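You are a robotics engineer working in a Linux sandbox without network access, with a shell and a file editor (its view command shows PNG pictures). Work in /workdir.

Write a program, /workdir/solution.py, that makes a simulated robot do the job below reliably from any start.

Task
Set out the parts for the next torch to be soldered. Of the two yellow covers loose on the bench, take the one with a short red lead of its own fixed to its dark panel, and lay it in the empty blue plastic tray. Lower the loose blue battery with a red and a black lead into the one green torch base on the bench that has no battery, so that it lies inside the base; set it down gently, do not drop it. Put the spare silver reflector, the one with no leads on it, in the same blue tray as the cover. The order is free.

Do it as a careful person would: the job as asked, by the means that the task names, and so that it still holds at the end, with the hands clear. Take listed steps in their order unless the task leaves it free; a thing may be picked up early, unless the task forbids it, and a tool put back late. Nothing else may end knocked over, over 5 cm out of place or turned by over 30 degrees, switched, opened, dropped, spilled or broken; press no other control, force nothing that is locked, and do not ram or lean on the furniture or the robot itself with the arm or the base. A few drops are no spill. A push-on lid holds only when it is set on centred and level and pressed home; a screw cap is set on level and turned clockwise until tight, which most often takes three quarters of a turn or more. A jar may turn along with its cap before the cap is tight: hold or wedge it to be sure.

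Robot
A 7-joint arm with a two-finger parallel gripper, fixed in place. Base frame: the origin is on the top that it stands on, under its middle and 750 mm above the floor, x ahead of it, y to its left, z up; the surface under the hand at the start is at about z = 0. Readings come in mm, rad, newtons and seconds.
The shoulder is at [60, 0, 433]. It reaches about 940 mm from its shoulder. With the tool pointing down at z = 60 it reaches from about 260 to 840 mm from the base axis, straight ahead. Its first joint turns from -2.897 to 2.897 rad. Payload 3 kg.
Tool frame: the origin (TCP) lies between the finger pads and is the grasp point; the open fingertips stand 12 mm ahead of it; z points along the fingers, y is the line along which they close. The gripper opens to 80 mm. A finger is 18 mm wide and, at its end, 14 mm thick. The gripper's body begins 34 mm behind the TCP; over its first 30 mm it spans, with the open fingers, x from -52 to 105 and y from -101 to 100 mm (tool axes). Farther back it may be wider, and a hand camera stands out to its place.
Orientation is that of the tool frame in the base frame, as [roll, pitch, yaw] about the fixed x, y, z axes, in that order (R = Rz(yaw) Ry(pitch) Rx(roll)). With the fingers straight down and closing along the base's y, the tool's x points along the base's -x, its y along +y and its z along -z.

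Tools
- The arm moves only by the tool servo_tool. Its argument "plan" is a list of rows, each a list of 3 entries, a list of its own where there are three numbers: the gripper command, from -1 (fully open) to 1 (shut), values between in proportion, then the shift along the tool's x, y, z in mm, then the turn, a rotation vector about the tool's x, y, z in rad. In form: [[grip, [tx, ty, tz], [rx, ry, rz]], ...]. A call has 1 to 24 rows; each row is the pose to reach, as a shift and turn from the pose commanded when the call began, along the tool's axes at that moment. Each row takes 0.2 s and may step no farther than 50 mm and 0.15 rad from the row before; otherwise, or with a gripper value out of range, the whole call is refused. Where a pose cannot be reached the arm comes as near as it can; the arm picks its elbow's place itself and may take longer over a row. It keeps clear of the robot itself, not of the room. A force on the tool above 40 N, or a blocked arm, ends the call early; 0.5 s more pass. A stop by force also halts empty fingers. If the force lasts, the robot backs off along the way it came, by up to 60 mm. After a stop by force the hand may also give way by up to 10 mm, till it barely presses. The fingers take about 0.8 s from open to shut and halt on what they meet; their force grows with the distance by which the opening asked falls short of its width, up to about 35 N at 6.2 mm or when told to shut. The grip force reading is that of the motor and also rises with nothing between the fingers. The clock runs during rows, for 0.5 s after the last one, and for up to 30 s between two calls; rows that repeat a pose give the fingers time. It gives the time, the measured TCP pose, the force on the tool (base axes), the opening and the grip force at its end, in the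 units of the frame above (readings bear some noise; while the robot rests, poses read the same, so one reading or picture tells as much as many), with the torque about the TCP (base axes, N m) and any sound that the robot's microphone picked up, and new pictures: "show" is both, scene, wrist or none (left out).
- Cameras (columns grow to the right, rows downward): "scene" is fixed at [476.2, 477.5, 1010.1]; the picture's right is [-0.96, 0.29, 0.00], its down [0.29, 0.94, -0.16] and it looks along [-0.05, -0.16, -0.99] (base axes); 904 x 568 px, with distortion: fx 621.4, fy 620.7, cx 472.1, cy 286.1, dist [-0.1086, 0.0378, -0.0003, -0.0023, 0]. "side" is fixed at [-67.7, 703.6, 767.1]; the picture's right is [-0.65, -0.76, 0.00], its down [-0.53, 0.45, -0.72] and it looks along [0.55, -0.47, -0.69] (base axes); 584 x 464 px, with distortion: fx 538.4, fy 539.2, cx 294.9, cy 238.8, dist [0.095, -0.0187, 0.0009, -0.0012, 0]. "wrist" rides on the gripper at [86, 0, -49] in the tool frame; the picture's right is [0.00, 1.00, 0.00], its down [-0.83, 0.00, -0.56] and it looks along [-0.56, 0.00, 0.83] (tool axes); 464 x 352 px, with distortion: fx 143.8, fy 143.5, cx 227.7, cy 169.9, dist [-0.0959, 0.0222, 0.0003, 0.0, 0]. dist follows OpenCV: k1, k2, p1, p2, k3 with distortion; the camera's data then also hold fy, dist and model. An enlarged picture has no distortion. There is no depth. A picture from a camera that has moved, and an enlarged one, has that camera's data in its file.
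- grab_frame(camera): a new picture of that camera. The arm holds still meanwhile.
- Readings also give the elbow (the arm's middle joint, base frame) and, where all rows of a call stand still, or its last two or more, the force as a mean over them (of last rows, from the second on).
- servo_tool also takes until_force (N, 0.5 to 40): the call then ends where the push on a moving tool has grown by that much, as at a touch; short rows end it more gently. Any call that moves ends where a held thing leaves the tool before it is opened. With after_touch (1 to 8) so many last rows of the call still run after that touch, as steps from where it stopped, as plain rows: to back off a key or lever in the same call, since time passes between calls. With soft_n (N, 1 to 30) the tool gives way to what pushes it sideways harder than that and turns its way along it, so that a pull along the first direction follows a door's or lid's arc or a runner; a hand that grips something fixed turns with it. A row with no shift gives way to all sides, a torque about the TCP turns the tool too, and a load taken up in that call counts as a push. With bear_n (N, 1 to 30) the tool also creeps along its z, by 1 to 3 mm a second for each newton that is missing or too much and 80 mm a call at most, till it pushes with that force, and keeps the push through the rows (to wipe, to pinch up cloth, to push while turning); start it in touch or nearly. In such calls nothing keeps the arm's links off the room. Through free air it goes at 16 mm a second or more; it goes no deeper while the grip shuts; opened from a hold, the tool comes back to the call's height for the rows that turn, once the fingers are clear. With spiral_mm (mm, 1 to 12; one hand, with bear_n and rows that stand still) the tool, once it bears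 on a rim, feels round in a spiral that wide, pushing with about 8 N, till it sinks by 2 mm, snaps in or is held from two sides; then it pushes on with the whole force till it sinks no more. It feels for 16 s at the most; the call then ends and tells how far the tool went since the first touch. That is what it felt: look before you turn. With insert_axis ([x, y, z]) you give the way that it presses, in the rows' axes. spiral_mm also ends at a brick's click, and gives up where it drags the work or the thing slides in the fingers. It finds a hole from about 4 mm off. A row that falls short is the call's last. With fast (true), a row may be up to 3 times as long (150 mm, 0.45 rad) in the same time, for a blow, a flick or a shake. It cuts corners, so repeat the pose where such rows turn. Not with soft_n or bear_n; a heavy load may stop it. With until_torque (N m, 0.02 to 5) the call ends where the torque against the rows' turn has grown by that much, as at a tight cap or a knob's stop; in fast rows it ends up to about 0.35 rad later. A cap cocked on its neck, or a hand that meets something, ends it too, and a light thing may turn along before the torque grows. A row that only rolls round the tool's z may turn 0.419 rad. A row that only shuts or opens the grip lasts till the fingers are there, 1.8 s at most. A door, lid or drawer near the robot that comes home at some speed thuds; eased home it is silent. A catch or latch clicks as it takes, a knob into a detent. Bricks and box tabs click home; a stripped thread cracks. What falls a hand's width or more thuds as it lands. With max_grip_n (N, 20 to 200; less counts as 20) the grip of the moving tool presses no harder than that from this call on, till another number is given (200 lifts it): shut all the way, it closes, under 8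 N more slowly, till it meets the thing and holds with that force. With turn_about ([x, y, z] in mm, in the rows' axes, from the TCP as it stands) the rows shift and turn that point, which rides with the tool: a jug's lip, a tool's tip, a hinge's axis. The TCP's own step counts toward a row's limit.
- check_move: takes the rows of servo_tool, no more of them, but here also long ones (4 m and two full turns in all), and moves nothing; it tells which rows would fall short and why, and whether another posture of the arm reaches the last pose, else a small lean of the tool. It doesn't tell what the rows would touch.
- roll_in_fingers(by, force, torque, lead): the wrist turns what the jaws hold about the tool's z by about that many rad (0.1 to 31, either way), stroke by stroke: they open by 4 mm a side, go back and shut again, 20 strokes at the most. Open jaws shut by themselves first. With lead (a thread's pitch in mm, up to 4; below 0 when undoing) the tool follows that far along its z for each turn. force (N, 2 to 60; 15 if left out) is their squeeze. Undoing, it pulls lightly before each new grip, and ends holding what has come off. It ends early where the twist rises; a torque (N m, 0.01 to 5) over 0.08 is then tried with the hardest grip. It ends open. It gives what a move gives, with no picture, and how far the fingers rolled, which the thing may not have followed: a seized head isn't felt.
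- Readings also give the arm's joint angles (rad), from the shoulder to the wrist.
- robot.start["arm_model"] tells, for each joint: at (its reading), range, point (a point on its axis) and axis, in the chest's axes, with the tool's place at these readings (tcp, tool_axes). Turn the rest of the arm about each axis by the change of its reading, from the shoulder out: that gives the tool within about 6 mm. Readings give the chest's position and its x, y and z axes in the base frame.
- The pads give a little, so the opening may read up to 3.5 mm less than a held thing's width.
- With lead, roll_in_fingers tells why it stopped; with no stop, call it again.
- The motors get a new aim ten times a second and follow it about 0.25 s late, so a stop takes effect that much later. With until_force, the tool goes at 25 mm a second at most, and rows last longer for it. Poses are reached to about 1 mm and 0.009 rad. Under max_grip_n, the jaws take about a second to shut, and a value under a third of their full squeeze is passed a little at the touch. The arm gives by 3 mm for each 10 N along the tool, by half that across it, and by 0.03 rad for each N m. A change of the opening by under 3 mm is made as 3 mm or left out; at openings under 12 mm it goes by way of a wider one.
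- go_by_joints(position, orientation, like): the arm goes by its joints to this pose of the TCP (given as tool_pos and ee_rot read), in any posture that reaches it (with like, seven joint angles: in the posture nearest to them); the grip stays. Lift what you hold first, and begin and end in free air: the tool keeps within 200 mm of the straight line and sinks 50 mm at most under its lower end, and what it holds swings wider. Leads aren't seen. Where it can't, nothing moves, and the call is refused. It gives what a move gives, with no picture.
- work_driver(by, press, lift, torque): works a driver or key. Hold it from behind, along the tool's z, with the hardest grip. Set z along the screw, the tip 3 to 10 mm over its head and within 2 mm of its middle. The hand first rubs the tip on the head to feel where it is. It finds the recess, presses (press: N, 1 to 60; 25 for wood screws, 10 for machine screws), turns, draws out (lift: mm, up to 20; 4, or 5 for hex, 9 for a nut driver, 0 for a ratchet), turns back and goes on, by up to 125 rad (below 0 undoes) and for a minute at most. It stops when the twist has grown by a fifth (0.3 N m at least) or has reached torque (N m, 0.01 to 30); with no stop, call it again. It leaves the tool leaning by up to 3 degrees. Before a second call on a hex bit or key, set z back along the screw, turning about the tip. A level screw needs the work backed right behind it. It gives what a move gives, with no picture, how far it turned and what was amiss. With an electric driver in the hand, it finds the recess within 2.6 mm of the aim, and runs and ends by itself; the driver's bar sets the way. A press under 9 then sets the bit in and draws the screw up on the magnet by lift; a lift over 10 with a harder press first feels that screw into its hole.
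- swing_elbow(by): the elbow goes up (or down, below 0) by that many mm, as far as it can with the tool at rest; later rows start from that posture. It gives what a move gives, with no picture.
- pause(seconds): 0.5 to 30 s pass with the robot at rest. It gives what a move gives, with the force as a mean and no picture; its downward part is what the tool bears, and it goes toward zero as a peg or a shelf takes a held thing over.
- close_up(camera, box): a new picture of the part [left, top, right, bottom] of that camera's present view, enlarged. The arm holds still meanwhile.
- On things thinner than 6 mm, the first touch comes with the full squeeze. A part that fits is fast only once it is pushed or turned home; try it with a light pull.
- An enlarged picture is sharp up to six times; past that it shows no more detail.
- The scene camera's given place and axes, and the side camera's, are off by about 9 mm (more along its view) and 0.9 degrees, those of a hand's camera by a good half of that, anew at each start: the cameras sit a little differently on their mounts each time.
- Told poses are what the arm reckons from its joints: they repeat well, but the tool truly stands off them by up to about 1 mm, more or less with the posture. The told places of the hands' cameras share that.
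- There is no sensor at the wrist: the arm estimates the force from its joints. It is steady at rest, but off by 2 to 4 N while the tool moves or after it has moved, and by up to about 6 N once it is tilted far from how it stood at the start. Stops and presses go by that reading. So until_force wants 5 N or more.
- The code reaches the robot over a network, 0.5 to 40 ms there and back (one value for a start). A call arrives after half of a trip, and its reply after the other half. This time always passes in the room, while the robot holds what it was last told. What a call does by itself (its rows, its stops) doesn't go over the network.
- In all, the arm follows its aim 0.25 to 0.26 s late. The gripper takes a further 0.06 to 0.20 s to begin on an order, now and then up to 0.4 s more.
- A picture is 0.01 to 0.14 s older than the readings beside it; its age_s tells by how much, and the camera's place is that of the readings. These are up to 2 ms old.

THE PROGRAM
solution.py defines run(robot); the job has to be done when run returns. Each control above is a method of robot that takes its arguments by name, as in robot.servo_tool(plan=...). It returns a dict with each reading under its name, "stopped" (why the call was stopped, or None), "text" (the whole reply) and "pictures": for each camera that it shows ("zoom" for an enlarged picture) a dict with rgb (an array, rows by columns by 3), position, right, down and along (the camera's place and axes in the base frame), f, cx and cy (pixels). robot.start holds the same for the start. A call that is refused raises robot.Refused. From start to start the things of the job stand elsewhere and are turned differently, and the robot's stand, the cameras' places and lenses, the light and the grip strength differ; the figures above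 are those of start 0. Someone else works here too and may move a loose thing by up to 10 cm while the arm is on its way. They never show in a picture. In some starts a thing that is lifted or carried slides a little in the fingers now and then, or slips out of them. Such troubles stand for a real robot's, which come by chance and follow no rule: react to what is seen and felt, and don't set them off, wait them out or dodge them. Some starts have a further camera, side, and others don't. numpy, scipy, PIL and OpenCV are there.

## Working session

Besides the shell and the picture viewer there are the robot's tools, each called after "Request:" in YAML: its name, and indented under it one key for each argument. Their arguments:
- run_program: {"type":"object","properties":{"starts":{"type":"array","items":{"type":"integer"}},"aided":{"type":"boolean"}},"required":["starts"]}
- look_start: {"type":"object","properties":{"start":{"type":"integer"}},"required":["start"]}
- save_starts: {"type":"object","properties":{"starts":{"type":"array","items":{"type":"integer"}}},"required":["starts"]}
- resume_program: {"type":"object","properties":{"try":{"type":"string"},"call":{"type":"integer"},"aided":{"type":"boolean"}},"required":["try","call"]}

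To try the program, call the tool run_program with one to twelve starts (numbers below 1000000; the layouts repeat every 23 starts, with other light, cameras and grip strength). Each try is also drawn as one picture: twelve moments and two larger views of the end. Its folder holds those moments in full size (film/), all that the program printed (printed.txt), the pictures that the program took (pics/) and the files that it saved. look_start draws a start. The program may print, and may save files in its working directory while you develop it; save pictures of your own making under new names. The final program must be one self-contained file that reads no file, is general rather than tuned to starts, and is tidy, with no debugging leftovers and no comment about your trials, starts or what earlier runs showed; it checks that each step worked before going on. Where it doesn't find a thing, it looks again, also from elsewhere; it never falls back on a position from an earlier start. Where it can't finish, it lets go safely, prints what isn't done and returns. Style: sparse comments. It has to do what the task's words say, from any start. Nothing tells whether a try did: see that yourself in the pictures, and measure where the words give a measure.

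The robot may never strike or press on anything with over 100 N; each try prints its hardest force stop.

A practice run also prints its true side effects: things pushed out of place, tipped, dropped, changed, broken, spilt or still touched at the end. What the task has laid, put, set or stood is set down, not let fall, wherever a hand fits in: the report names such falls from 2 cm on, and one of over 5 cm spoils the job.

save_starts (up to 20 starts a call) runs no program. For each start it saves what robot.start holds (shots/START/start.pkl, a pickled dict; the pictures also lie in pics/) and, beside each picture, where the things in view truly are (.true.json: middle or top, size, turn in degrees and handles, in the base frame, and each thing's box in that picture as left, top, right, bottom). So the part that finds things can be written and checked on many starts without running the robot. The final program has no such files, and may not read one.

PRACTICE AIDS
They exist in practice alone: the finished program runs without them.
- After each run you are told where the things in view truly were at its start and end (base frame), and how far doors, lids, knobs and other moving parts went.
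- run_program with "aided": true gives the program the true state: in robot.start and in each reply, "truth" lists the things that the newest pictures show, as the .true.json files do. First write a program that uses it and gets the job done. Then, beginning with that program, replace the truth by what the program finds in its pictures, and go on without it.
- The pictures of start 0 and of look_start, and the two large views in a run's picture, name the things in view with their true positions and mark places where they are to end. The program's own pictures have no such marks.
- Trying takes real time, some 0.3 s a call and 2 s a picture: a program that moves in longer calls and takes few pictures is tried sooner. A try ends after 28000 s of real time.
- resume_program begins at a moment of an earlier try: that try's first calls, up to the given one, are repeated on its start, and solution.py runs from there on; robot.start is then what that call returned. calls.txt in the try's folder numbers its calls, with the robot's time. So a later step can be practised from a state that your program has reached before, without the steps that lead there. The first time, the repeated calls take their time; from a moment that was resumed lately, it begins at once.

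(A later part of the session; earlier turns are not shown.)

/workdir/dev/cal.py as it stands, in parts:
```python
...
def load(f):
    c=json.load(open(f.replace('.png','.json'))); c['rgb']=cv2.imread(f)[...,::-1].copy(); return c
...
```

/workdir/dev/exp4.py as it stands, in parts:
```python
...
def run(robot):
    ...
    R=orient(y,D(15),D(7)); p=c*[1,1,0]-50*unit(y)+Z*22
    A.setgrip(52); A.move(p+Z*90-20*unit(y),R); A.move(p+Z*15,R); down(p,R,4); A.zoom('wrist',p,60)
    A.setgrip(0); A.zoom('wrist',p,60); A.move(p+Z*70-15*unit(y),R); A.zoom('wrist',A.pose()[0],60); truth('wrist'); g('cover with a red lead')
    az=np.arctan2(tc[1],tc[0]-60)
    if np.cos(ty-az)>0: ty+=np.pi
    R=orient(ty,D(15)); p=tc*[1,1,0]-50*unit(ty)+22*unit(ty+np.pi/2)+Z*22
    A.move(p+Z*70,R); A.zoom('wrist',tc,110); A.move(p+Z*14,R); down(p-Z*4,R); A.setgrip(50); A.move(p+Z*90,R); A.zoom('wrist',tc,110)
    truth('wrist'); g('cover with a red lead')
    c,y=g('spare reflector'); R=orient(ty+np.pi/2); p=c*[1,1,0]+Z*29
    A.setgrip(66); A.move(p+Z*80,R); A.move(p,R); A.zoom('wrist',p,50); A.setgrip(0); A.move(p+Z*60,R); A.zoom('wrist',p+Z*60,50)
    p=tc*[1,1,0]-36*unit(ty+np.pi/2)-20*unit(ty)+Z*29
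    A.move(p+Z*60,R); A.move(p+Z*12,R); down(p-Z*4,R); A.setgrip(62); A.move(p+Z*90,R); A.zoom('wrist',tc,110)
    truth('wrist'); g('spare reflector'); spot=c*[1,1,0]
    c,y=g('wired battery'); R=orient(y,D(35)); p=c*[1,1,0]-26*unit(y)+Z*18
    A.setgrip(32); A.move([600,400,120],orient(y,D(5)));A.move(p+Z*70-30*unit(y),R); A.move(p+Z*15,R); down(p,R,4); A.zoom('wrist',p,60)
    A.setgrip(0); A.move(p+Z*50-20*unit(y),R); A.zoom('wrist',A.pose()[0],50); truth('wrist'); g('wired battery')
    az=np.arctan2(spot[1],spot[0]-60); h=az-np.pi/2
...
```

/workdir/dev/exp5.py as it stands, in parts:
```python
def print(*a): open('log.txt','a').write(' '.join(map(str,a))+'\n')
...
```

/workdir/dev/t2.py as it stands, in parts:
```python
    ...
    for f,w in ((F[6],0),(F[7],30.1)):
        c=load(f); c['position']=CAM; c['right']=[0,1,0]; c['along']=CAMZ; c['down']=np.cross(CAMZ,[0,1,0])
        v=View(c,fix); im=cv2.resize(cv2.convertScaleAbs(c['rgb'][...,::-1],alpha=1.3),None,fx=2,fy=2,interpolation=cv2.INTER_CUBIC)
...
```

```bash
cd /workdir/dev; cat > p1.py <<'E'
"""Sets out torch parts: cover and reflector into the tray, battery into the empty base.

Lengths are in mm, angles in rad. A part's frame has x towards its head and z up.
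"""
from collections import namedtuple
from functools import cached_property
from itertools import product

import cv2
import numpy as np
from scipy.ndimage import maximum_filter
from scipy.optimize import least_squares
from scipy.spatial.transform import Rotation

deg = np.radians
UP = np.array([0., 0., 1.])


# ---------------------------------------------------------------- geometry

def unit(angle):
    return np.array([np.cos(angle), np.sin(angle), 0.])


def wrap(angle):
    return (angle + np.pi) % (2 * np.pi) - np.pi


def ramp(x, lo, hi):
    return np.clip((x - lo) / (hi - lo), 0, 1)


def block(xs, ys, zs):
    return np.array(list(product(xs, ys, zs)), float)


class Pose:
    def __init__(self, p=(0, 0, 0), R=np.eye(3)):
        self.p, self.R = np.array(p, float), np.array(R, float)

    @staticmethod
    def at(p, yaw=0., pitch=0., roll=0.):
        """A positive pitch raises the x axis."""
        return Pose(p, Rotation.from_euler('ZYX', [yaw, -pitch, roll]).as_matrix())

    @staticmethod
    def twist(x):
        return Pose(x[:3], Rotation.from_rotvec(x[3:]).as_matrix())

    def __matmul__(self, other):
        return Pose(self(other.p), self.R @ other.R)

    def __call__(self, points):
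        return np.asarray(points, float) @ self.R.T + self.p

    def __add__(self, shift):
        return Pose(self.p + shift, self.R)

    @property
    def inv(self):
        return Pose(-self.R.T @ self.p, self.R.T)

    @property
    def yaw(self):
        return np.arctan2(self.R[1, 0], self.R[0, 0])

    @property
    def pitch(self):
        return np.arcsin(np.clip(self.R[2, 0], -1, 1))

    def apart(self, other):
        return np.linalg.norm(self.p - other.p), Rotation.from_matrix(self.R.T @ other.R).magnitude()


def apart_xy(a, b):
    return np.hypot(a[0] - b[0], a[1] - b[1])


# ---------------------------------------------------------------- pictures

class View:
    """A picture, its camera's pose and soft colour classes."""

    def __init__(self, picture, camera=None):
        self.rgb = np.asarray(picture['rgb'])
        self.camera = camera or Pose(picture['position'],
                                     np.array([picture['right'], picture['down'], picture['along']]).T)
        self.f = np.array([picture['f'], picture.get('fy', picture['f'])])
        self.centre = np.array([picture['cx'], picture['cy']])
        self.dist = np.array(picture.get('dist', np.zeros(5)), float)
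        self.size = np.array(self.rgb.shape[1::-1])
        self.screens = []

    def project(self, points):
        q = self.camera.inv(points)
        n = q[..., :2] / np.maximum(q[..., 2:], 1.)
        x, y = n[..., 0], n[..., 1]
        k1, k2, p1, p2, k3 = self.dist
        r = np.minimum(x * x + y * y, 9.)
        gain = 1 + r * (k1 + r * (k2 + r * k3))
        n = np.stack([x * gain + 2 * p1 * x * y + p2 * (r + 2 * x * x),
                      y * gain + 2 * p2 * x * y + p1 * (r + 2 * y * y)], -1)
        return np.clip(self.centre + self.f * n, -2e4, 2e4)

    def scale(self, point):
        return self.f[0] / max(self.camera.inv(point)[2], 20.)

    def hull(self, points):
        return cv2.convexHull(self.project(points).astype(np.float32))

    @cached_property
    def open(self):
        """Where the hand and what it holds do not hide the bench."""
        mask = np.ones(self.rgb.shape[:2], np.float32)
        for points in self.screens:
            cv2.fillConvexPoly(mask, self.hull(points).round().astype(np.int32), 0.)
        return mask

    @cached_property
    def colours(self):
        rgb = cv2.GaussianBlur(self.rgb.astype(np.float32), (0, 0), .7)
        r, g, b = np.moveaxis(np.log(rgb + 10), -1, 0)
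        u, v = r - g, b - g
        grey = ramp(np.abs(u), .36, .22) * ramp(np.abs(v), .3, .18)
        return {
            'yellow': ramp(v, -.35, -.8) * ramp(u, -.4, -.2) * ramp(u, .36, .22),
            'green': ramp(v, -.08, -.36) * ramp(u, -.08, -.25),
            'blue': ramp(v, .12, .28),
            'cell': ramp(v, .08, .22) * ramp(u, -.6, -.4),
            'white': ramp(rgb[..., 0], 90, 170) * grey,
            'red': ramp(u, .3, .6) * ramp(v, -.45, -.25),
            'dark': ramp(rgb[..., 1], 110, 70) * grey,
            'mat': ramp(u, -.3, -.45) * ramp(np.abs(v - .04), .22, .14),
        }

    def read(self, image, pixels):
        pixels = pixels.astype(np.float32)
        return cv2.remap(image, pixels[..., 0], pixels[..., 1], cv2.INTER_LINEAR)

    def sample(self, colour, points):
        """The colour class at a grid of points in space."""
        image, pixels = self.colours[colour] * self.open, self.project(points)
        step = np.linalg.norm(np.diff(pixels, axis=1)[len(pixels) // 2, pixels.shape[1] // 2 - 1])
        if 1.5 < step < 40:
            image = cv2.GaussianBlur(image, (0, 0), .4 * step)
        return self.read(image, pixels)


def sheet(pose, half_x, half_y, step):
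    """A grid of points on the pose's xy plane, with their x and y."""
    nx, ny = int(half_x / step), int(half_y / step)
    x, y = np.meshgrid(np.arange(-nx, nx + 1) * step, np.arange(-ny, ny + 1) * step)
    return pose(np.dstack([x, y, 0 * x])), x, y


# ---------------------------------------------------------------- shapes

# solids: convex point sets; edges: which outline points can be trusted.
Shape = namedtuple('Shape', 'solids colour radius edges', defaults=[lambda points: True])
# A way of lying: the frame's height and pitch, and the colours seen from above at a height.
Lie = namedtuple('Lie', 'z pitch seen_at yaws pattern')

SHELL_SLOPE = deg(4)
SHELL_X, SHELL_Y = [-84, 36, 40, 46, 56, 70, 82], [19.2, 19.8, 22.6, 25, 26.6, 27, 26.4]
BAY = np.array([-34.3, -4., 14.])
TRAY_HALF, TRAY_FLOOR = np.array([100., 70.]), 3.
CELL_HALF, CELL_R = 32.5, 9.
RIM_R, RIM_Z = 23., 28.


def rim_height(x):
    return 22.4 + np.tan(SHELL_SLOPE) * x


def shell_solids():
    body = [[x, s * (y - inset), rim_height(x) - depth] for x, y in zip(SHELL_X[:2], SHELL_Y)
            for s in (-1, 1) for inset, depth in ((0, 0), (.5, 13), (4, 16.5))]
    head = [[x, y * np.cos(a), rim_height(x) - y * np.sin(a)] for x, y in zip(SHELL_X[1:], SHELL_Y[1:])
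            for a in np.linspace(0, np.pi, 13)]
    return [np.array(body), np.array(head)]


def drum(half, radius):
    return np.array([[x, radius * np.cos(a), radius * np.sin(a)]
                     for x in (-half, half) for a in np.linspace(0, 2 * np.pi, 40, endpoint=False)])


def box_gap(x, y, half_x, half_y):
    return np.maximum(np.abs(x) - half_x, np.abs(y) - half_y)


def shell_gap(x, y):
    return box_gap(x + 1, y, 83, np.interp(x, SHELL_X, SHELL_Y))


def between(x, lo, hi):
    return (x > lo) & (x < hi)


def cover_pattern(x, y):
    gap, panel = shell_gap(x, y), box_gap(x + 10, y, 44, 14)
    return [('yellow', .8, (gap < 0) & (panel > 2)), ('dark', .2, panel < -4),
            ('yellow', -.3, panel < -4), ('yellow', -.8, between(gap, 4, 12))]


def base_pattern(x, y):
    gap = shell_gap(x, y)
    return [('green', .9, gap < -1), ('white', .1, box_gap(x + 74, y, 4, 13) < 0),
            ('green', -.9, between(gap, 4, 13))]


def tray_pattern(x, y):
    gap = box_gap(x, y, *TRAY_HALF)
    return [('blue', .7, between(gap, -14, -1)), ('blue', .3, gap < -14), ('blue', -1, between(gap, 4, 16))]


def cell_pattern(x, y):
    gap = box_gap(x, y, CELL_HALF, CELL_R)
    return [('cell', 1, gap < -1), ('cell', -1, between(gap, 2, 9))]


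def ring_pattern(squash):
    def pattern(x, y):
        r = np.hypot(x / squash, y)
        return [('white', 1, between(r, RIM_R - 4, RIM_R)), ('white', -1.2, between(r, RIM_R + 3, RIM_R + 9))]
    return pattern


SHAPES = {
    'cover': Shape(shell_solids(), 'yellow', 88, lambda points: points[:, 0] < 76),
    'base': Shape(shell_solids(), 'green', 88, lambda points: points[:, 0] < 76),
    'tray': Shape([block([-100, 100], [-70, 70], [0, 30])], 'blue', 124),
    'battery': Shape([drum(CELL_HALF, CELL_R)], 'cell', 35),
    'reflector': Shape([drum(1.4, RIM_R)], 'white', 24),
}
# The reflector's frame lies in its rim, with x out of its mouth.
LIES = {
    'cover': [Lie(0, 0, 16, range(0, 360, 10), cover_pattern)],
    'base': [Lie(0, 0, 17, range(0, 360, 10), base_pattern)],
    'tray': [Lie(0, 0, 22, range(0, 180, 5), tray_pattern)],
    'battery': [Lie(CELL_R, 0, CELL_R, range(0, 180, 10), cell_pattern)],
    'reflector': [Lie(RIM_Z - 1.4, deg(90), RIM_Z, [0], ring_pattern(1.))],
}


def spot(view, name, centre, reach, step, lies=None, least=.3, most=6):
    """Likely poses of a part within reach of centre, best first, as (score, pose)."""
    rim = SHAPES[name].radius + 16
    _, kx, ky = sheet(Pose(), rim, rim, step)
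    found = []
    for lie in lies or LIES[name]:
        points = sheet(Pose([centre[0], centre[1], lie.seen_at]), reach + rim, reach + rim, step)[0]
        colours = sorted({term[0] for term in lie.pattern(kx, ky)})
        image = np.dstack([view.sample(c, points) for c in colours])
        scores = []
        for yaw in deg(list(lie.yaws)):
            kernel = np.zeros(kx.shape + (len(colours),), np.float32)
            c, s = np.cos(yaw), np.sin(yaw)
            for colour, weight, area in lie.pattern(c * kx + s * ky, c * ky - s * kx):
                kernel[..., colours.index(colour)] += weight * area / max(area.sum(), 1)
            scores.append(cv2.matchTemplate(image, kernel, cv2.TM_CCORR))
        best, turn = np.max(scores, 0), np.argmax(scores, 0)
        pad = len(kx) // 2
        for i, j in np.argwhere((best > least) & (best == maximum_filter(best, int(36 / step)))):
            p = np.r_[points[i + pad, j + pad, :2], lie.z]
            if apart_xy(p, centre) <= reach:
                found.append((float(best[i, j]), Pose.at(p, deg(lie.yaws[turn[i, j]]), lie.pitch)))
    kept = []
    for score, pose in sorted(found, key=lambda f: -f[0]):
        if all(apart_xy(pose.p, other.p) > max(.6 * SHAPES[name].radius, 22) for _, other in kept):
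            kept.append((score, pose))
    return kept[:most]


def outline(view, shape, pose, spacing):
    """Points on a shape's silhouette, in its own frame, and their outward normals in the picture."""
    hulls = [view.hull(pose(solid)) for solid in shape.solids]
    points, normals = [], []
    for k, solid in enumerate(shape.solids):
        pixels = view.project(pose(solid))
        order = cv2.convexHull(pixels.astype(np.float32), returnPoints=False)[:, 0]
        corners = solid[order]
        lengths = np.linalg.norm(np.roll(corners, -1, 0) - corners, axis=1)
        ends = np.cumsum(lengths)
        s = np.arange(spacing / 2, ends[-1], spacing)
        i = np.searchsorted(ends, s)
        along = corners[(i + 1) % len(order)] - corners[i]
        p = corners[i] + along * (1 - (ends[i] - s) / lengths[i])[:, None]
        q = view.project(pose(p))
        t = view.project(pose(p + along * .01)) - q
        n = t[:, ::-1] * [1, -1] / np.maximum(np.linalg.norm(t, axis=1, keepdims=True), 1e-9)
        n *= np.sign(((q - pixels.mean(0)) * n).sum(1))[:, None]
        free = [all(cv2.pointPolygonTest(h, (float(x), float(y)), False) < 0
                    for m, h in enumerate(hulls) if m != k) for x, y in q + 2 * n]
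        keep = np.array(free) & shape.edges(p)
        points.append(p[keep])
        normals.append(n[keep])
    return np.vstack(points), np.vstack(normals)


def find_edges(view, shape, pose, reach, spacing):
    """For each visible outline point, the nearest place where the shape's colour ends."""
    points, normals = outline(view, shape, pose, spacing)
    pixels = view.project(pose(points))
    scale = view.scale(pose(points.mean(0)))
    margin = np.array([-1, 0, 1]) * max(1.2 * scale, 2)
    seen = view.read(view.open, pixels[:, None] + normals[:, None] * margin[:, None]).min(1) > .99
    if seen.sum() < 6:
        return None
    points, normals, pixels = points[seen], normals[seen], pixels[seen]
    window, span = max(int(round(2.2 * scale)), 3), int(2 * reach * scale) + 3
    offsets = np.arange(-span - window, span + window + 1) / 2
    lines = pixels[:, None] + normals[:, None] * offsets[:, None]
    profile = view.read(view.colours[shape.colour], lines)
    kernel = np.r_[np.arange(1, window + 1), 0, -np.arange(window, 0, -1)] / (window * (window + 1) / 2)
    step = cv2.filter2D(profile * 1., -1, kernel[None]) * (view.read(view.open, lines) > .99)
    step, offsets = step[:, window:-window], offsets[window:-window]
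    best = np.argmax(step * np.exp(-.6 * (offsets / offsets[-1]) ** 2), 1)
    near = np.abs(np.arange(len(offsets)) - best[:, None]) <= window // 2 + 1
    peak = (step * near).max(1)
    weight = np.maximum(step - .7 * peak[:, None], 0) * near + 1e-9 * near
    shift = (weight * offsets).sum(1) / weight.sum(1)
    return points, normals, pixels + normals * shift[:, None], ramp(peak, .12, .45), scale


def fit(sights, start, sigma, reaches=(9, 5, 2.5, 1.5), spacing=2.5):
    """Moves a shape from start until its outline lies on the edges in (view, shape) pairs.

    sigma is the expected error of start in its own frame. Returns the pose and the share
    of the visible outline that lies on an edge.
    """
    sigma = np.array(sigma, float)
    free = sigma > 0

    def placed(x):
        full = np.zeros(6)
        full[free] = x * sigma[free]
        return start @ Pose.twist(full)

    def misses(x, edges):
        pose = placed(x)
        return np.concatenate([((view.project(pose(p)) - target) * n).sum(1) / scale
                               for view, (p, n, target, _, scale) in edges])

    x, share = np.zeros(free.sum()), 0.
    for reach in reaches:
        edges = [(view, find_edges(view, shape, placed(x), reach, spacing)) for view, shape in sights]
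        edges = [(view, e) for view, e in edges if e is not None]
        if not edges:
            return start, 0.
        trust = np.concatenate([e[3] for _, e in edges])
        blur = np.concatenate([np.full(len(e[3]), max(.8, 1 / e[4])) for _, e in edges])
        for _ in range(3):
            weight = np.sqrt(trust / (1 + (misses(x, edges) / (.3 * reach)) ** 2)) / .6
            x = least_squares(lambda y: np.r_[weight * misses(y, edges), y], x, max_nfev=6).x
        share = float(np.mean((np.abs(misses(x, edges)) < blur) * (trust > .4)))
    return placed(x), share
E
cat > t8.py <<'E'
from p1 import *
import pickle,json,glob,sys,time,os
NM={'cover':'cover with a red lead','base':'empty torch base','tray':'finished goods tray','battery':'wired battery','reflector':'spare reflector'}
def truth(s):
    T={}
    for f in glob.glob(f'/workdir/shots/{s}/pics/*.true.json'):
        for t in json.load(open(f))['things']: T[t['name']]=t
    return T
if __name__=='__main__':
  for s in range(0,40,2):
    d=pickle.load(open(f'/workdir/shots/{s}/start.pkl','rb')); T=truth(s); v=View(d['pictures']['scene']); t0=time.time()
    a=v.camera.R[:,2]; c=v.camera.p-a*v.camera.p[2]/a[2]; out=[]
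    for n in NM:
        r=spot(v,n,c,650,2 if n in('battery','reflector') else 3.5,most=8)
        out.append(n[:3]+' '+' '.join(('*' if apart_xy(p.p,T[NM[n]]['centre'])<40 else '')+'%.0f'%(100*sc) for sc,p in r[:5]))
    print(s,' | '.join(out),'%.1f'%(time.time()-t0))
E
python3 t8.py
```

```text
0 cov *78 76 45 42 42 | bas *77 59 53 53 51 | tra *95 67 | bat 98 97 *96 96 92 | ref *88 68 62 49 46 1.5
2 cov 84 76 *76 47 47 | bas *76 56 52 48 45 | tra 59 *48 36 | bat 100 98 98 98 *97 | ref *78 52 45 44 43 1.4
4 cov 87 79 *77 47 44 | bas *77 60 50 49 48 | tra *96 56 | bat 99 98 98 98 97 | ref *87 72 62 50 42 1.3
6 cov 91 *82 68 47 44 | bas *82 55 54 54 45 | tra *84 | bat 99 98 98 98 *98 | ref *91 73 66 49 48 1.4
8 cov 80 *76 46 44 43 | bas *80 60 54 54 48 | tra *79 66 | bat 98 98 97 97 *96 | ref *83 70 61 48 47 1.3
10 cov 86 *80 48 47 44 | bas *84 59 52 51 46 | tra *97 56 31 | bat 99 97 *96 95 79 | ref *91 75 57 51 48 1.4
12 cov *75 74 68 47 43 | bas *72 54 53 52 50 | tra *88 77 | bat 98 97 97 97 96 | ref *92 68 61 51 50 1.4
14 cov 84 73 *73 47 43 | bas *87 59 54 53 46 | tra *97 58 | bat 97 96 95 95 95 | ref *86 66 54 48 46 1.4
16 cov 80 *78 62 48 43 | bas *83 60 58 55 52 | tra *93 73 | bat 98 96 96 96 *95 | ref *93 76 60 60 49 1.4
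18 cov 78 *78 69 48 45 | bas *71 58 54 54 47 | tra *88 71 | bat 98 98 98 *97 96 | ref *84 59 52 46 42 1.4
20 cov 84 *76 68 46 41 | bas *77 56 55 52 49 | tra *90 59 33 | bat 98 98 97 97 96 | ref *93 72 67 67 55 1.3
22 cov 77 *77 65 46 43 | bas *71 55 53 50 49 | tra *79 62 | bat 98 98 98 97 97 | ref *89 65 55 55 49 1.4
24 cov 85 *83 47 42 42 | bas *84 61 54 53 49 | tra *96 61 35 | bat *99 97 94 74 62 | ref *91 65 60 48 45 1.4
26 cov *76 62 58 41 40 | bas *65 54 54 50 49 | tra *74 | bat 99 97 97 96 96 | ref *94 75 59 53 43 1.4
28 cov *79 74 66 48 44 | bas *70 58 54 53 41 | tra *93 52 | bat 99 99 98 97 *97 | ref *89 71 55 48 40 1.3
30 cov *81 80 46 44 42 | bas *80 60 53 52 52 | tra *77 67 | bat 98 97 96 96 *96 | ref 84 *82 71 58 47 1.4
32 cov 84 *80 47 43 42 | bas *70 61 56 54 48 | tra *95 58 36 | bat 98 98 98 97 *96 | ref *88 79 63 50 50 1.4
34 cov 88 *82 77 48 46 | bas *70 54 51 51 42 | tra *96 | bat 99 99 97 97 *96 | ref *87 57 44 42 42 1.4
36 cov 84 *77 47 43 42 | bas *72 61 56 56 53 | tra *97 59 | bat 99 *98 95 83 80 | ref *89 74 62 47 45 1.4
38 cov 86 *81 63 46 45 | bas *74 53 53 52 44 | tra *95 | bat 99 *99 99 99 98 | ref *85 65 52 45 42 1.4
```

```bash
cd /workdir; ls; ls dev runs; cat dev/p1.py
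```

```text
dev
pics
runs
shots
solution.py
start0
dev:
a.png
b.png
cal.py
core0.py
exp2.py
exp3.py
exp4.py
exp5.py
fix1.npy
fix3.npy
fix7.npy
m.png
mont.py
p1.py
summ.py
t1.py
t2.py
t3.py
t4.py
t5.py
t6.py
t7.py
t8.py

runs:
003_start0
004_start1
005_start3
005_start7
006_start17
007_start17
008_start17
"""Sets out torch parts: cover and reflector into the tray, battery into the empty base.

Lengths are in mm, angles in rad. A part's frame has x towards its head and z up.
"""
from collections import namedtuple
from functools import cached_property
from itertools import product

import cv2
import numpy as np
from scipy.ndimage import maximum_filter
from scipy.optimize import least_squares
from scipy.spatial.transform import Rotation

deg = np.radians
UP = np.array([0., 0., 1.])


# ---------------------------------------------------------------- geometry

def unit(angle):
    return np.array([np.cos(angle), np.sin(angle), 0.])


def wrap(angle):
    return (angle + np.pi) % (2 * np.pi) - np.pi


def ramp(x, lo, hi):
    return np.clip((x - lo) / (hi - lo), 0, 1)


def block(xs, ys, zs):
    return np.array(list(product(xs, ys, zs)), float)


class Pose:
    def __init__(self, p=(0, 0, 0), R=np.eye(3)):
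        self.p, self.R = np.array(p, float), np.array(R, float)

    @staticmethod
    def at(p, yaw=0., pitch=0., roll=0.):
        """A positive pitch raises the x axis."""
        return Pose(p, Rotation.from_euler('ZYX', [yaw, -pitch, roll]).as_matrix())

    @staticmethod
    def twist(x):
        return Pose(x[:3], Rotation.from_rotvec(x[3:]).as_matrix())

    def __matmul__(self, other):
        return Pose(self(other.p), self.R @ other.R)

    def __call__(self, points):
        return np.asarray(points, float) @ self.R.T + self.p

    def __add__(self, shift):
        return Pose(self.p + shift, self.R)

    @property
    def inv(self):
        return Pose(-self.R.T @ self.p, self.R.T)

    @property
    def yaw(self):
        return np.arctan2(self.R[1, 0], self.R[0, 0])

    @property
    def pitch(self):
        return np.arcsin(np.clip(self.R[2, 0], -1, 1))

    def apart(self, other):
        return np.linalg.norm(self.p - other.p), Rotation.from_matrix(self.R.T @ other.R).magnitude()


def apart_xy(a, b):
    return np.hypot(a[0] - b[0], a[1] - b[1])


# ---------------------------------------------------------------- pictures

class View:
    """A picture, its camera's pose and soft colour classes."""

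    def __init__(self, picture, camera=None):
        self.rgb = np.asarray(picture['rgb'])
        self.camera = camera or Pose(picture['position'],
                                     np.array([picture['right'], picture['down'], picture['along']]).T)
        self.f = np.array([picture['f'], picture.get('fy', picture['f'])])
        self.centre = np.array([picture['cx'], picture['cy']])
        self.dist = np.array(picture.get('dist', np.zeros(5)), float)
        self.size = np.array(self.rgb.shape[1::-1])
        self.screens = []

    def project(self, points):
        q = self.camera.inv(points)
        n = q[..., :2] / np.maximum(q[..., 2:], 1.)
        x, y = n[..., 0], n[..., 1]
        k1, k2, p1, p2, k3 = self.dist
        r = np.minimum(x * x + y * y, 9.)
        gain = 1 + r * (k1 + r * (k2 + r * k3))
        n = np.stack([x * gain + 2 * p1 * x * y + p2 * (r + 2 * x * x),
                      y * gain + 2 * p2 * x * y + p1 * (r + 2 * y * y)], -1)
        return np.clip(self.centre + self.f * n, -2e4, 2e4)

    def scale(self, point):
        return self.f[0] / max(self.camera.inv(point)[2], 20.)

    def hull(self, points):
        return cv2.convexHull(self.project(points).astype(np.float32))

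    @cached_property
    def open(self):
        """Where the hand and what it holds do not hide the bench."""
        mask = np.ones(self.rgb.shape[:2], np.float32)
        for points in self.screens:
            cv2.fillConvexPoly(mask, self.hull(points).round().astype(np.int32), 0.)
        return mask

    @cached_property
    def colours(self):
        rgb = cv2.GaussianBlur(self.rgb.astype(np.float32), (0, 0), .7)
        r, g, b = np.moveaxis(np.log(rgb + 10), -1, 0)
        u, v = r - g, b - g
        grey = ramp(np.abs(u), .36, .22) * ramp(np.abs(v), .3, .18)
        return {
            'yellow': ramp(v, -.35, -.8) * ramp(u, -.4, -.2) * ramp(u, .36, .22),
            'green': ramp(v, -.08, -.36) * ramp(u, -.08, -.25),
            'blue': ramp(v, .12, .28),
            'cell': ramp(v, .08, .22) * ramp(u, -.6, -.4),
            'white': ramp(rgb[..., 0], 90, 170) * grey,
            'red': ramp(u, .3, .6) * ramp(v, -.45, -.25),
            'dark': ramp(rgb[..., 1], 110, 70) * grey,
            'mat': ramp(u, -.3, -.45) * ramp(np.abs(v - .04), .22, .14),
        }

    def read(self, image, pixels):
        pixels = pixels.astype(np.float32)
        return cv2.remap(image, pixels[..., 0], pixels[..., 1], cv2.INTER_LINEAR)

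    def sample(self, colour, points):
        """The colour class at a grid of points in space."""
        image, pixels = self.colours[colour] * self.open, self.project(points)
        step = np.linalg.norm(np.diff(pixels, axis=1)[len(pixels) // 2, pixels.shape[1] // 2 - 1])
        if 1.5 < step < 40:
            image = cv2.GaussianBlur(image, (0, 0), .4 * step)
        return self.read(image, pixels)


def sheet(pose, half_x, half_y, step):
    """A grid of points on the pose's xy plane, with their x and y."""
    nx, ny = int(half_x / step), int(half_y / step)
    x, y = np.meshgrid(np.arange(-nx, nx + 1) * step, np.arange(-ny, ny + 1) * step)
    return pose(np.dstack([x, y, 0 * x])), x, y


# ---------------------------------------------------------------- shapes

# solids: convex point sets; edges: which outline points can be trusted.
Shape = namedtuple('Shape', 'solids colour radius edges', defaults=[lambda points: True])
# A way of lying: the frame's height and pitch, and the colours seen from above at a height.
Lie = namedtuple('Lie', 'z pitch seen_at yaws pattern')

SHELL_SLOPE = deg(4)
SHELL_X, SHELL_Y = [-84, 36, 40, 46, 56, 70, 82], [19.2, 19.8, 22.6, 25, 26.6, 27, 26.4]
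BAY = np.array([-34.3, -4., 14.])
TRAY_HALF, TRAY_FLOOR = np.array([100., 70.]), 3.
CELL_HALF, CELL_R = 32.5, 9.
RIM_R, RIM_Z = 23., 28.


def rim_height(x):
    return 22.4 + np.tan(SHELL_SLOPE) * x


def shell_solids():
    body = [[x, s * (y - inset), rim_height(x) - depth] for x, y in zip(SHELL_X[:2], SHELL_Y)
            for s in (-1, 1) for inset, depth in ((0, 0), (.5, 13), (4, 16.5))]
    head = [[x, y * np.cos(a), rim_height(x) - y * np.sin(a)] for x, y in zip(SHELL_X[1:], SHELL_Y[1:])
            for a in np.linspace(0, np.pi, 13)]
    return [np.array(body), np.array(head)]


def drum(half, radius):
    return np.array([[x, radius * np.cos(a), radius * np.sin(a)]
                     for x in (-half, half) for a in np.linspace(0, 2 * np.pi, 40, endpoint=False)])


def box_gap(x, y, half_x, half_y):
    return np.maximum(np.abs(x) - half_x, np.abs(y) - half_y)


def shell_gap(x, y):
    return box_gap(x + 1, y, 83, np.interp(x, SHELL_X, SHELL_Y))


def between(x, lo, hi):
    return (x > lo) & (x < hi)


def cover_pattern(x, y):
    gap, panel = shell_gap(x, y), box_gap(x + 10, y, 44, 14)
    return [('yellow', .8, (gap < 0) & (panel > 2)), ('dark', .2, panel < -4),
            ('yellow', -.3, panel < -4), ('yellow', -.8, between(gap, 4, 12))]


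def base_pattern(x, y):
    gap = shell_gap(x, y)
    return [('green', .9, gap < -1), ('white', .1, box_gap(x + 74, y, 4, 13) < 0),
            ('green', -.9, between(gap, 4, 13))]


def tray_pattern(x, y):
    gap = box_gap(x, y, *TRAY_HALF)
    return [('blue', .7, between(gap, -14, -1)), ('blue', .3, gap < -14), ('blue', -1, between(gap, 4, 16))]


def cell_pattern(x, y):
    gap = box_gap(x, y, CELL_HALF, CELL_R)
    return [('cell', 1, gap < -1), ('cell', -1, between(gap, 2, 9))]


def ring_pattern(squash):
    def pattern(x, y):
        r = np.hypot(x / squash, y)
        return [('white', 1, between(r, RIM_R - 4, RIM_R)), ('white', -1.2, between(r, RIM_R + 3, RIM_R + 9))]
    return pattern


SHAPES = {
    'cover': Shape(shell_solids(), 'yellow', 88, lambda points: points[:, 0] < 76),
    'base': Shape(shell_solids(), 'green', 88, lambda points: points[:, 0] < 76),
    'tray': Shape([block([-100, 100], [-70, 70], [0, 30])], 'blue', 124),
    'battery': Shape([drum(CELL_HALF, CELL_R)], 'cell', 35),
    'reflector': Shape([drum(1.4, RIM_R)], 'white', 24),
}
# The reflector's frame lies in its rim, with x out of its mouth.
LIES = {
    'cover': [Lie(0, 0, 16, range(0, 360, 10), cover_pattern)],
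    'base': [Lie(0, 0, 17, range(0, 360, 10), base_pattern)],
    'tray': [Lie(0, 0, 22, range(0, 180, 5), tray_pattern)],
    'battery': [Lie(CELL_R, 0, CELL_R, range(0, 180, 10), cell_pattern)],
    'reflector': [Lie(RIM_Z - 1.4, deg(90), RIM_Z, [0], ring_pattern(1.))],
}


def spot(view, name, centre, reach, step, lies=None, least=.3, most=6):
    """Likely poses of a part within reach of centre, best first, as (score, pose)."""
    rim = SHAPES[name].radius + 16
    _, kx, ky = sheet(Pose(), rim, rim, step)
    found = []
    for lie in lies or LIES[name]:
        points = sheet(Pose([centre[0], centre[1], lie.seen_at]), reach + rim, reach + rim, step)[0]
        colours = sorted({term[0] for term in lie.pattern(kx, ky)})
        image = np.dstack([view.sample(c, points) for c in colours])
        scores = []
        for yaw in deg(list(lie.yaws)):
            kernel = np.zeros(kx.shape + (len(colours),), np.float32)
            c, s = np.cos(yaw), np.sin(yaw)
            for colour, weight, area in lie.pattern(c * kx + s * ky, c * ky - s * kx):
                kernel[..., colours.index(colour)] += weight * area / max(area.sum(), 1)
            scores.append(cv2.matchTemplate(image, kernel, cv2.TM_CCORR))
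        best, turn = np.max(scores, 0), np.argmax(scores, 0)
        pad = len(kx) // 2
        for i, j in np.argwhere((best > least) & (best == maximum_filter(best, int(36 / step)))):
            p = np.r_[points[i + pad, j + pad, :2], lie.z]
            if apart_xy(p, centre) <= reach:
                found.append((float(best[i, j]), Pose.at(p, deg(lie.yaws[turn[i, j]]), lie.pitch)))
    kept = []
    for score, pose in sorted(found, key=lambda f: -f[0]):
        if all(apart_xy(pose.p, other.p) > max(.6 * SHAPES[name].radius, 22) for _, other in kept):
            kept.append((score, pose))
    return kept[:most]


def outline(view, shape, pose, spacing):
    """Points on a shape's silhouette, in its own frame, and their outward normals in the picture."""
    hulls = [view.hull(pose(solid)) for solid in shape.solids]
    points, normals = [], []
    for k, solid in enumerate(shape.solids):
        pixels = view.project(pose(solid))
        order = cv2.convexHull(pixels.astype(np.float32), returnPoints=False)[:, 0]
        corners = solid[order]
        lengths = np.linalg.norm(np.roll(corners, -1, 0) - corners, axis=1)
        ends = np.cumsum(lengths)
        s = np.arange(spacing / 2, ends[-1], spacing)
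        i = np.searchsorted(ends, s)
        along = corners[(i + 1) % len(order)] - corners[i]
        p = corners[i] + along * (1 - (ends[i] - s) / lengths[i])[:, None]
        q = view.project(pose(p))
        t = view.project(pose(p + along * .01)) - q
        n = t[:, ::-1] * [1, -1] / np.maximum(np.linalg.norm(t, axis=1, keepdims=True), 1e-9)
        n *= np.sign(((q - pixels.mean(0)) * n).sum(1))[:, None]
        free = [all(cv2.pointPolygonTest(h, (float(x), float(y)), False) < 0
                    for m, h in enumerate(hulls) if m != k) for x, y in q + 2 * n]
        keep = np.array(free) & shape.edges(p)
        points.append(p[keep])
        normals.append(n[keep])
    return np.vstack(points), np.vstack(normals)


def find_edges(view, shape, pose, reach, spacing):
    """For each visible outline point, the nearest place where the shape's colour ends."""
    points, normals = outline(view, shape, pose, spacing)
    pixels = view.project(pose(points))
    scale = view.scale(pose(points.mean(0)))
    margin = np.array([-1, 0, 1]) * max(1.2 * scale, 2)
    seen = view.read(view.open, pixels[:, None] + normals[:, None] * margin[:, None]).min(1) > .99
    if seen.sum() < 6:
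        return None
    points, normals, pixels = points[seen], normals[seen], pixels[seen]
    window, span = max(int(round(2.2 * scale)), 3), int(2 * reach * scale) + 3
    offsets = np.arange(-span - window, span + window + 1) / 2
    lines = pixels[:, None] + normals[:, None] * offsets[:, None]
    profile = view.read(view.colours[shape.colour], lines)
    kernel = np.r_[np.arange(1, window + 1), 0, -np.arange(window, 0, -1)] / (window * (window + 1) / 2)
    step = cv2.filter2D(profile * 1., -1, kernel[None]) * (view.read(view.open, lines) > .99)
    step, offsets = step[:, window:-window], offsets[window:-window]
    best = np.argmax(step * np.exp(-.6 * (offsets / offsets[-1]) ** 2), 1)
    near = np.abs(np.arange(len(offsets)) - best[:, None]) <= window // 2 + 1
    peak = (step * near).max(1)
    weight = np.maximum(step - .7 * peak[:, None], 0) * near + 1e-9 * near
    shift = (weight * offsets).sum(1) / weight.sum(1)
    return points, normals, pixels + normals * shift[:, None], ramp(peak, .12, .45), scale


def fit(sights, start, sigma, reaches=(9, 5, 2.5, 1.5), spacing=2.5):
    """Moves a shape from start until its outline lies on the edges in (view, shape) pairs.

    sigma is the expected error of start in its own frame. Returns the pose and the share
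    of the visible outline that lies on an edge.
    """
    sigma = np.array(sigma, float)
    free = sigma > 0

    def placed(x):
        full = np.zeros(6)
        full[free] = x * sigma[free]
        return start @ Pose.twist(full)

    def misses(x, edges):
        pose = placed(x)
        return np.concatenate([((view.project(pose(p)) - target) * n).sum(1) / scale
                               for view, (p, n, target, _, scale) in edges])

    x, share = np.zeros(free.sum()), 0.
    for reach in reaches:
        edges = [(view, find_edges(view, shape, placed(x), reach, spacing)) for view, shape in sights]
        edges = [(view, e) for view, e in edges if e is not None]
        if not edges:
            return start, 0.
        trust = np.concatenate([e[3] for _, e in edges])
        blur = np.concatenate([np.full(len(e[3]), max(.8, 1 / e[4])) for _, e in edges])
        for _ in range(3):
            weight = np.sqrt(trust / (1 + (misses(x, edges) / (.3 * reach)) ** 2)) / .6
            x = least_squares(lambda y: np.r_[weight * misses(y, edges), y], x, max_nfev=6).x
        share = float(np.mean((np.abs(misses(x, edges)) < blur) * (trust > .4)))
    return placed(x), share
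```

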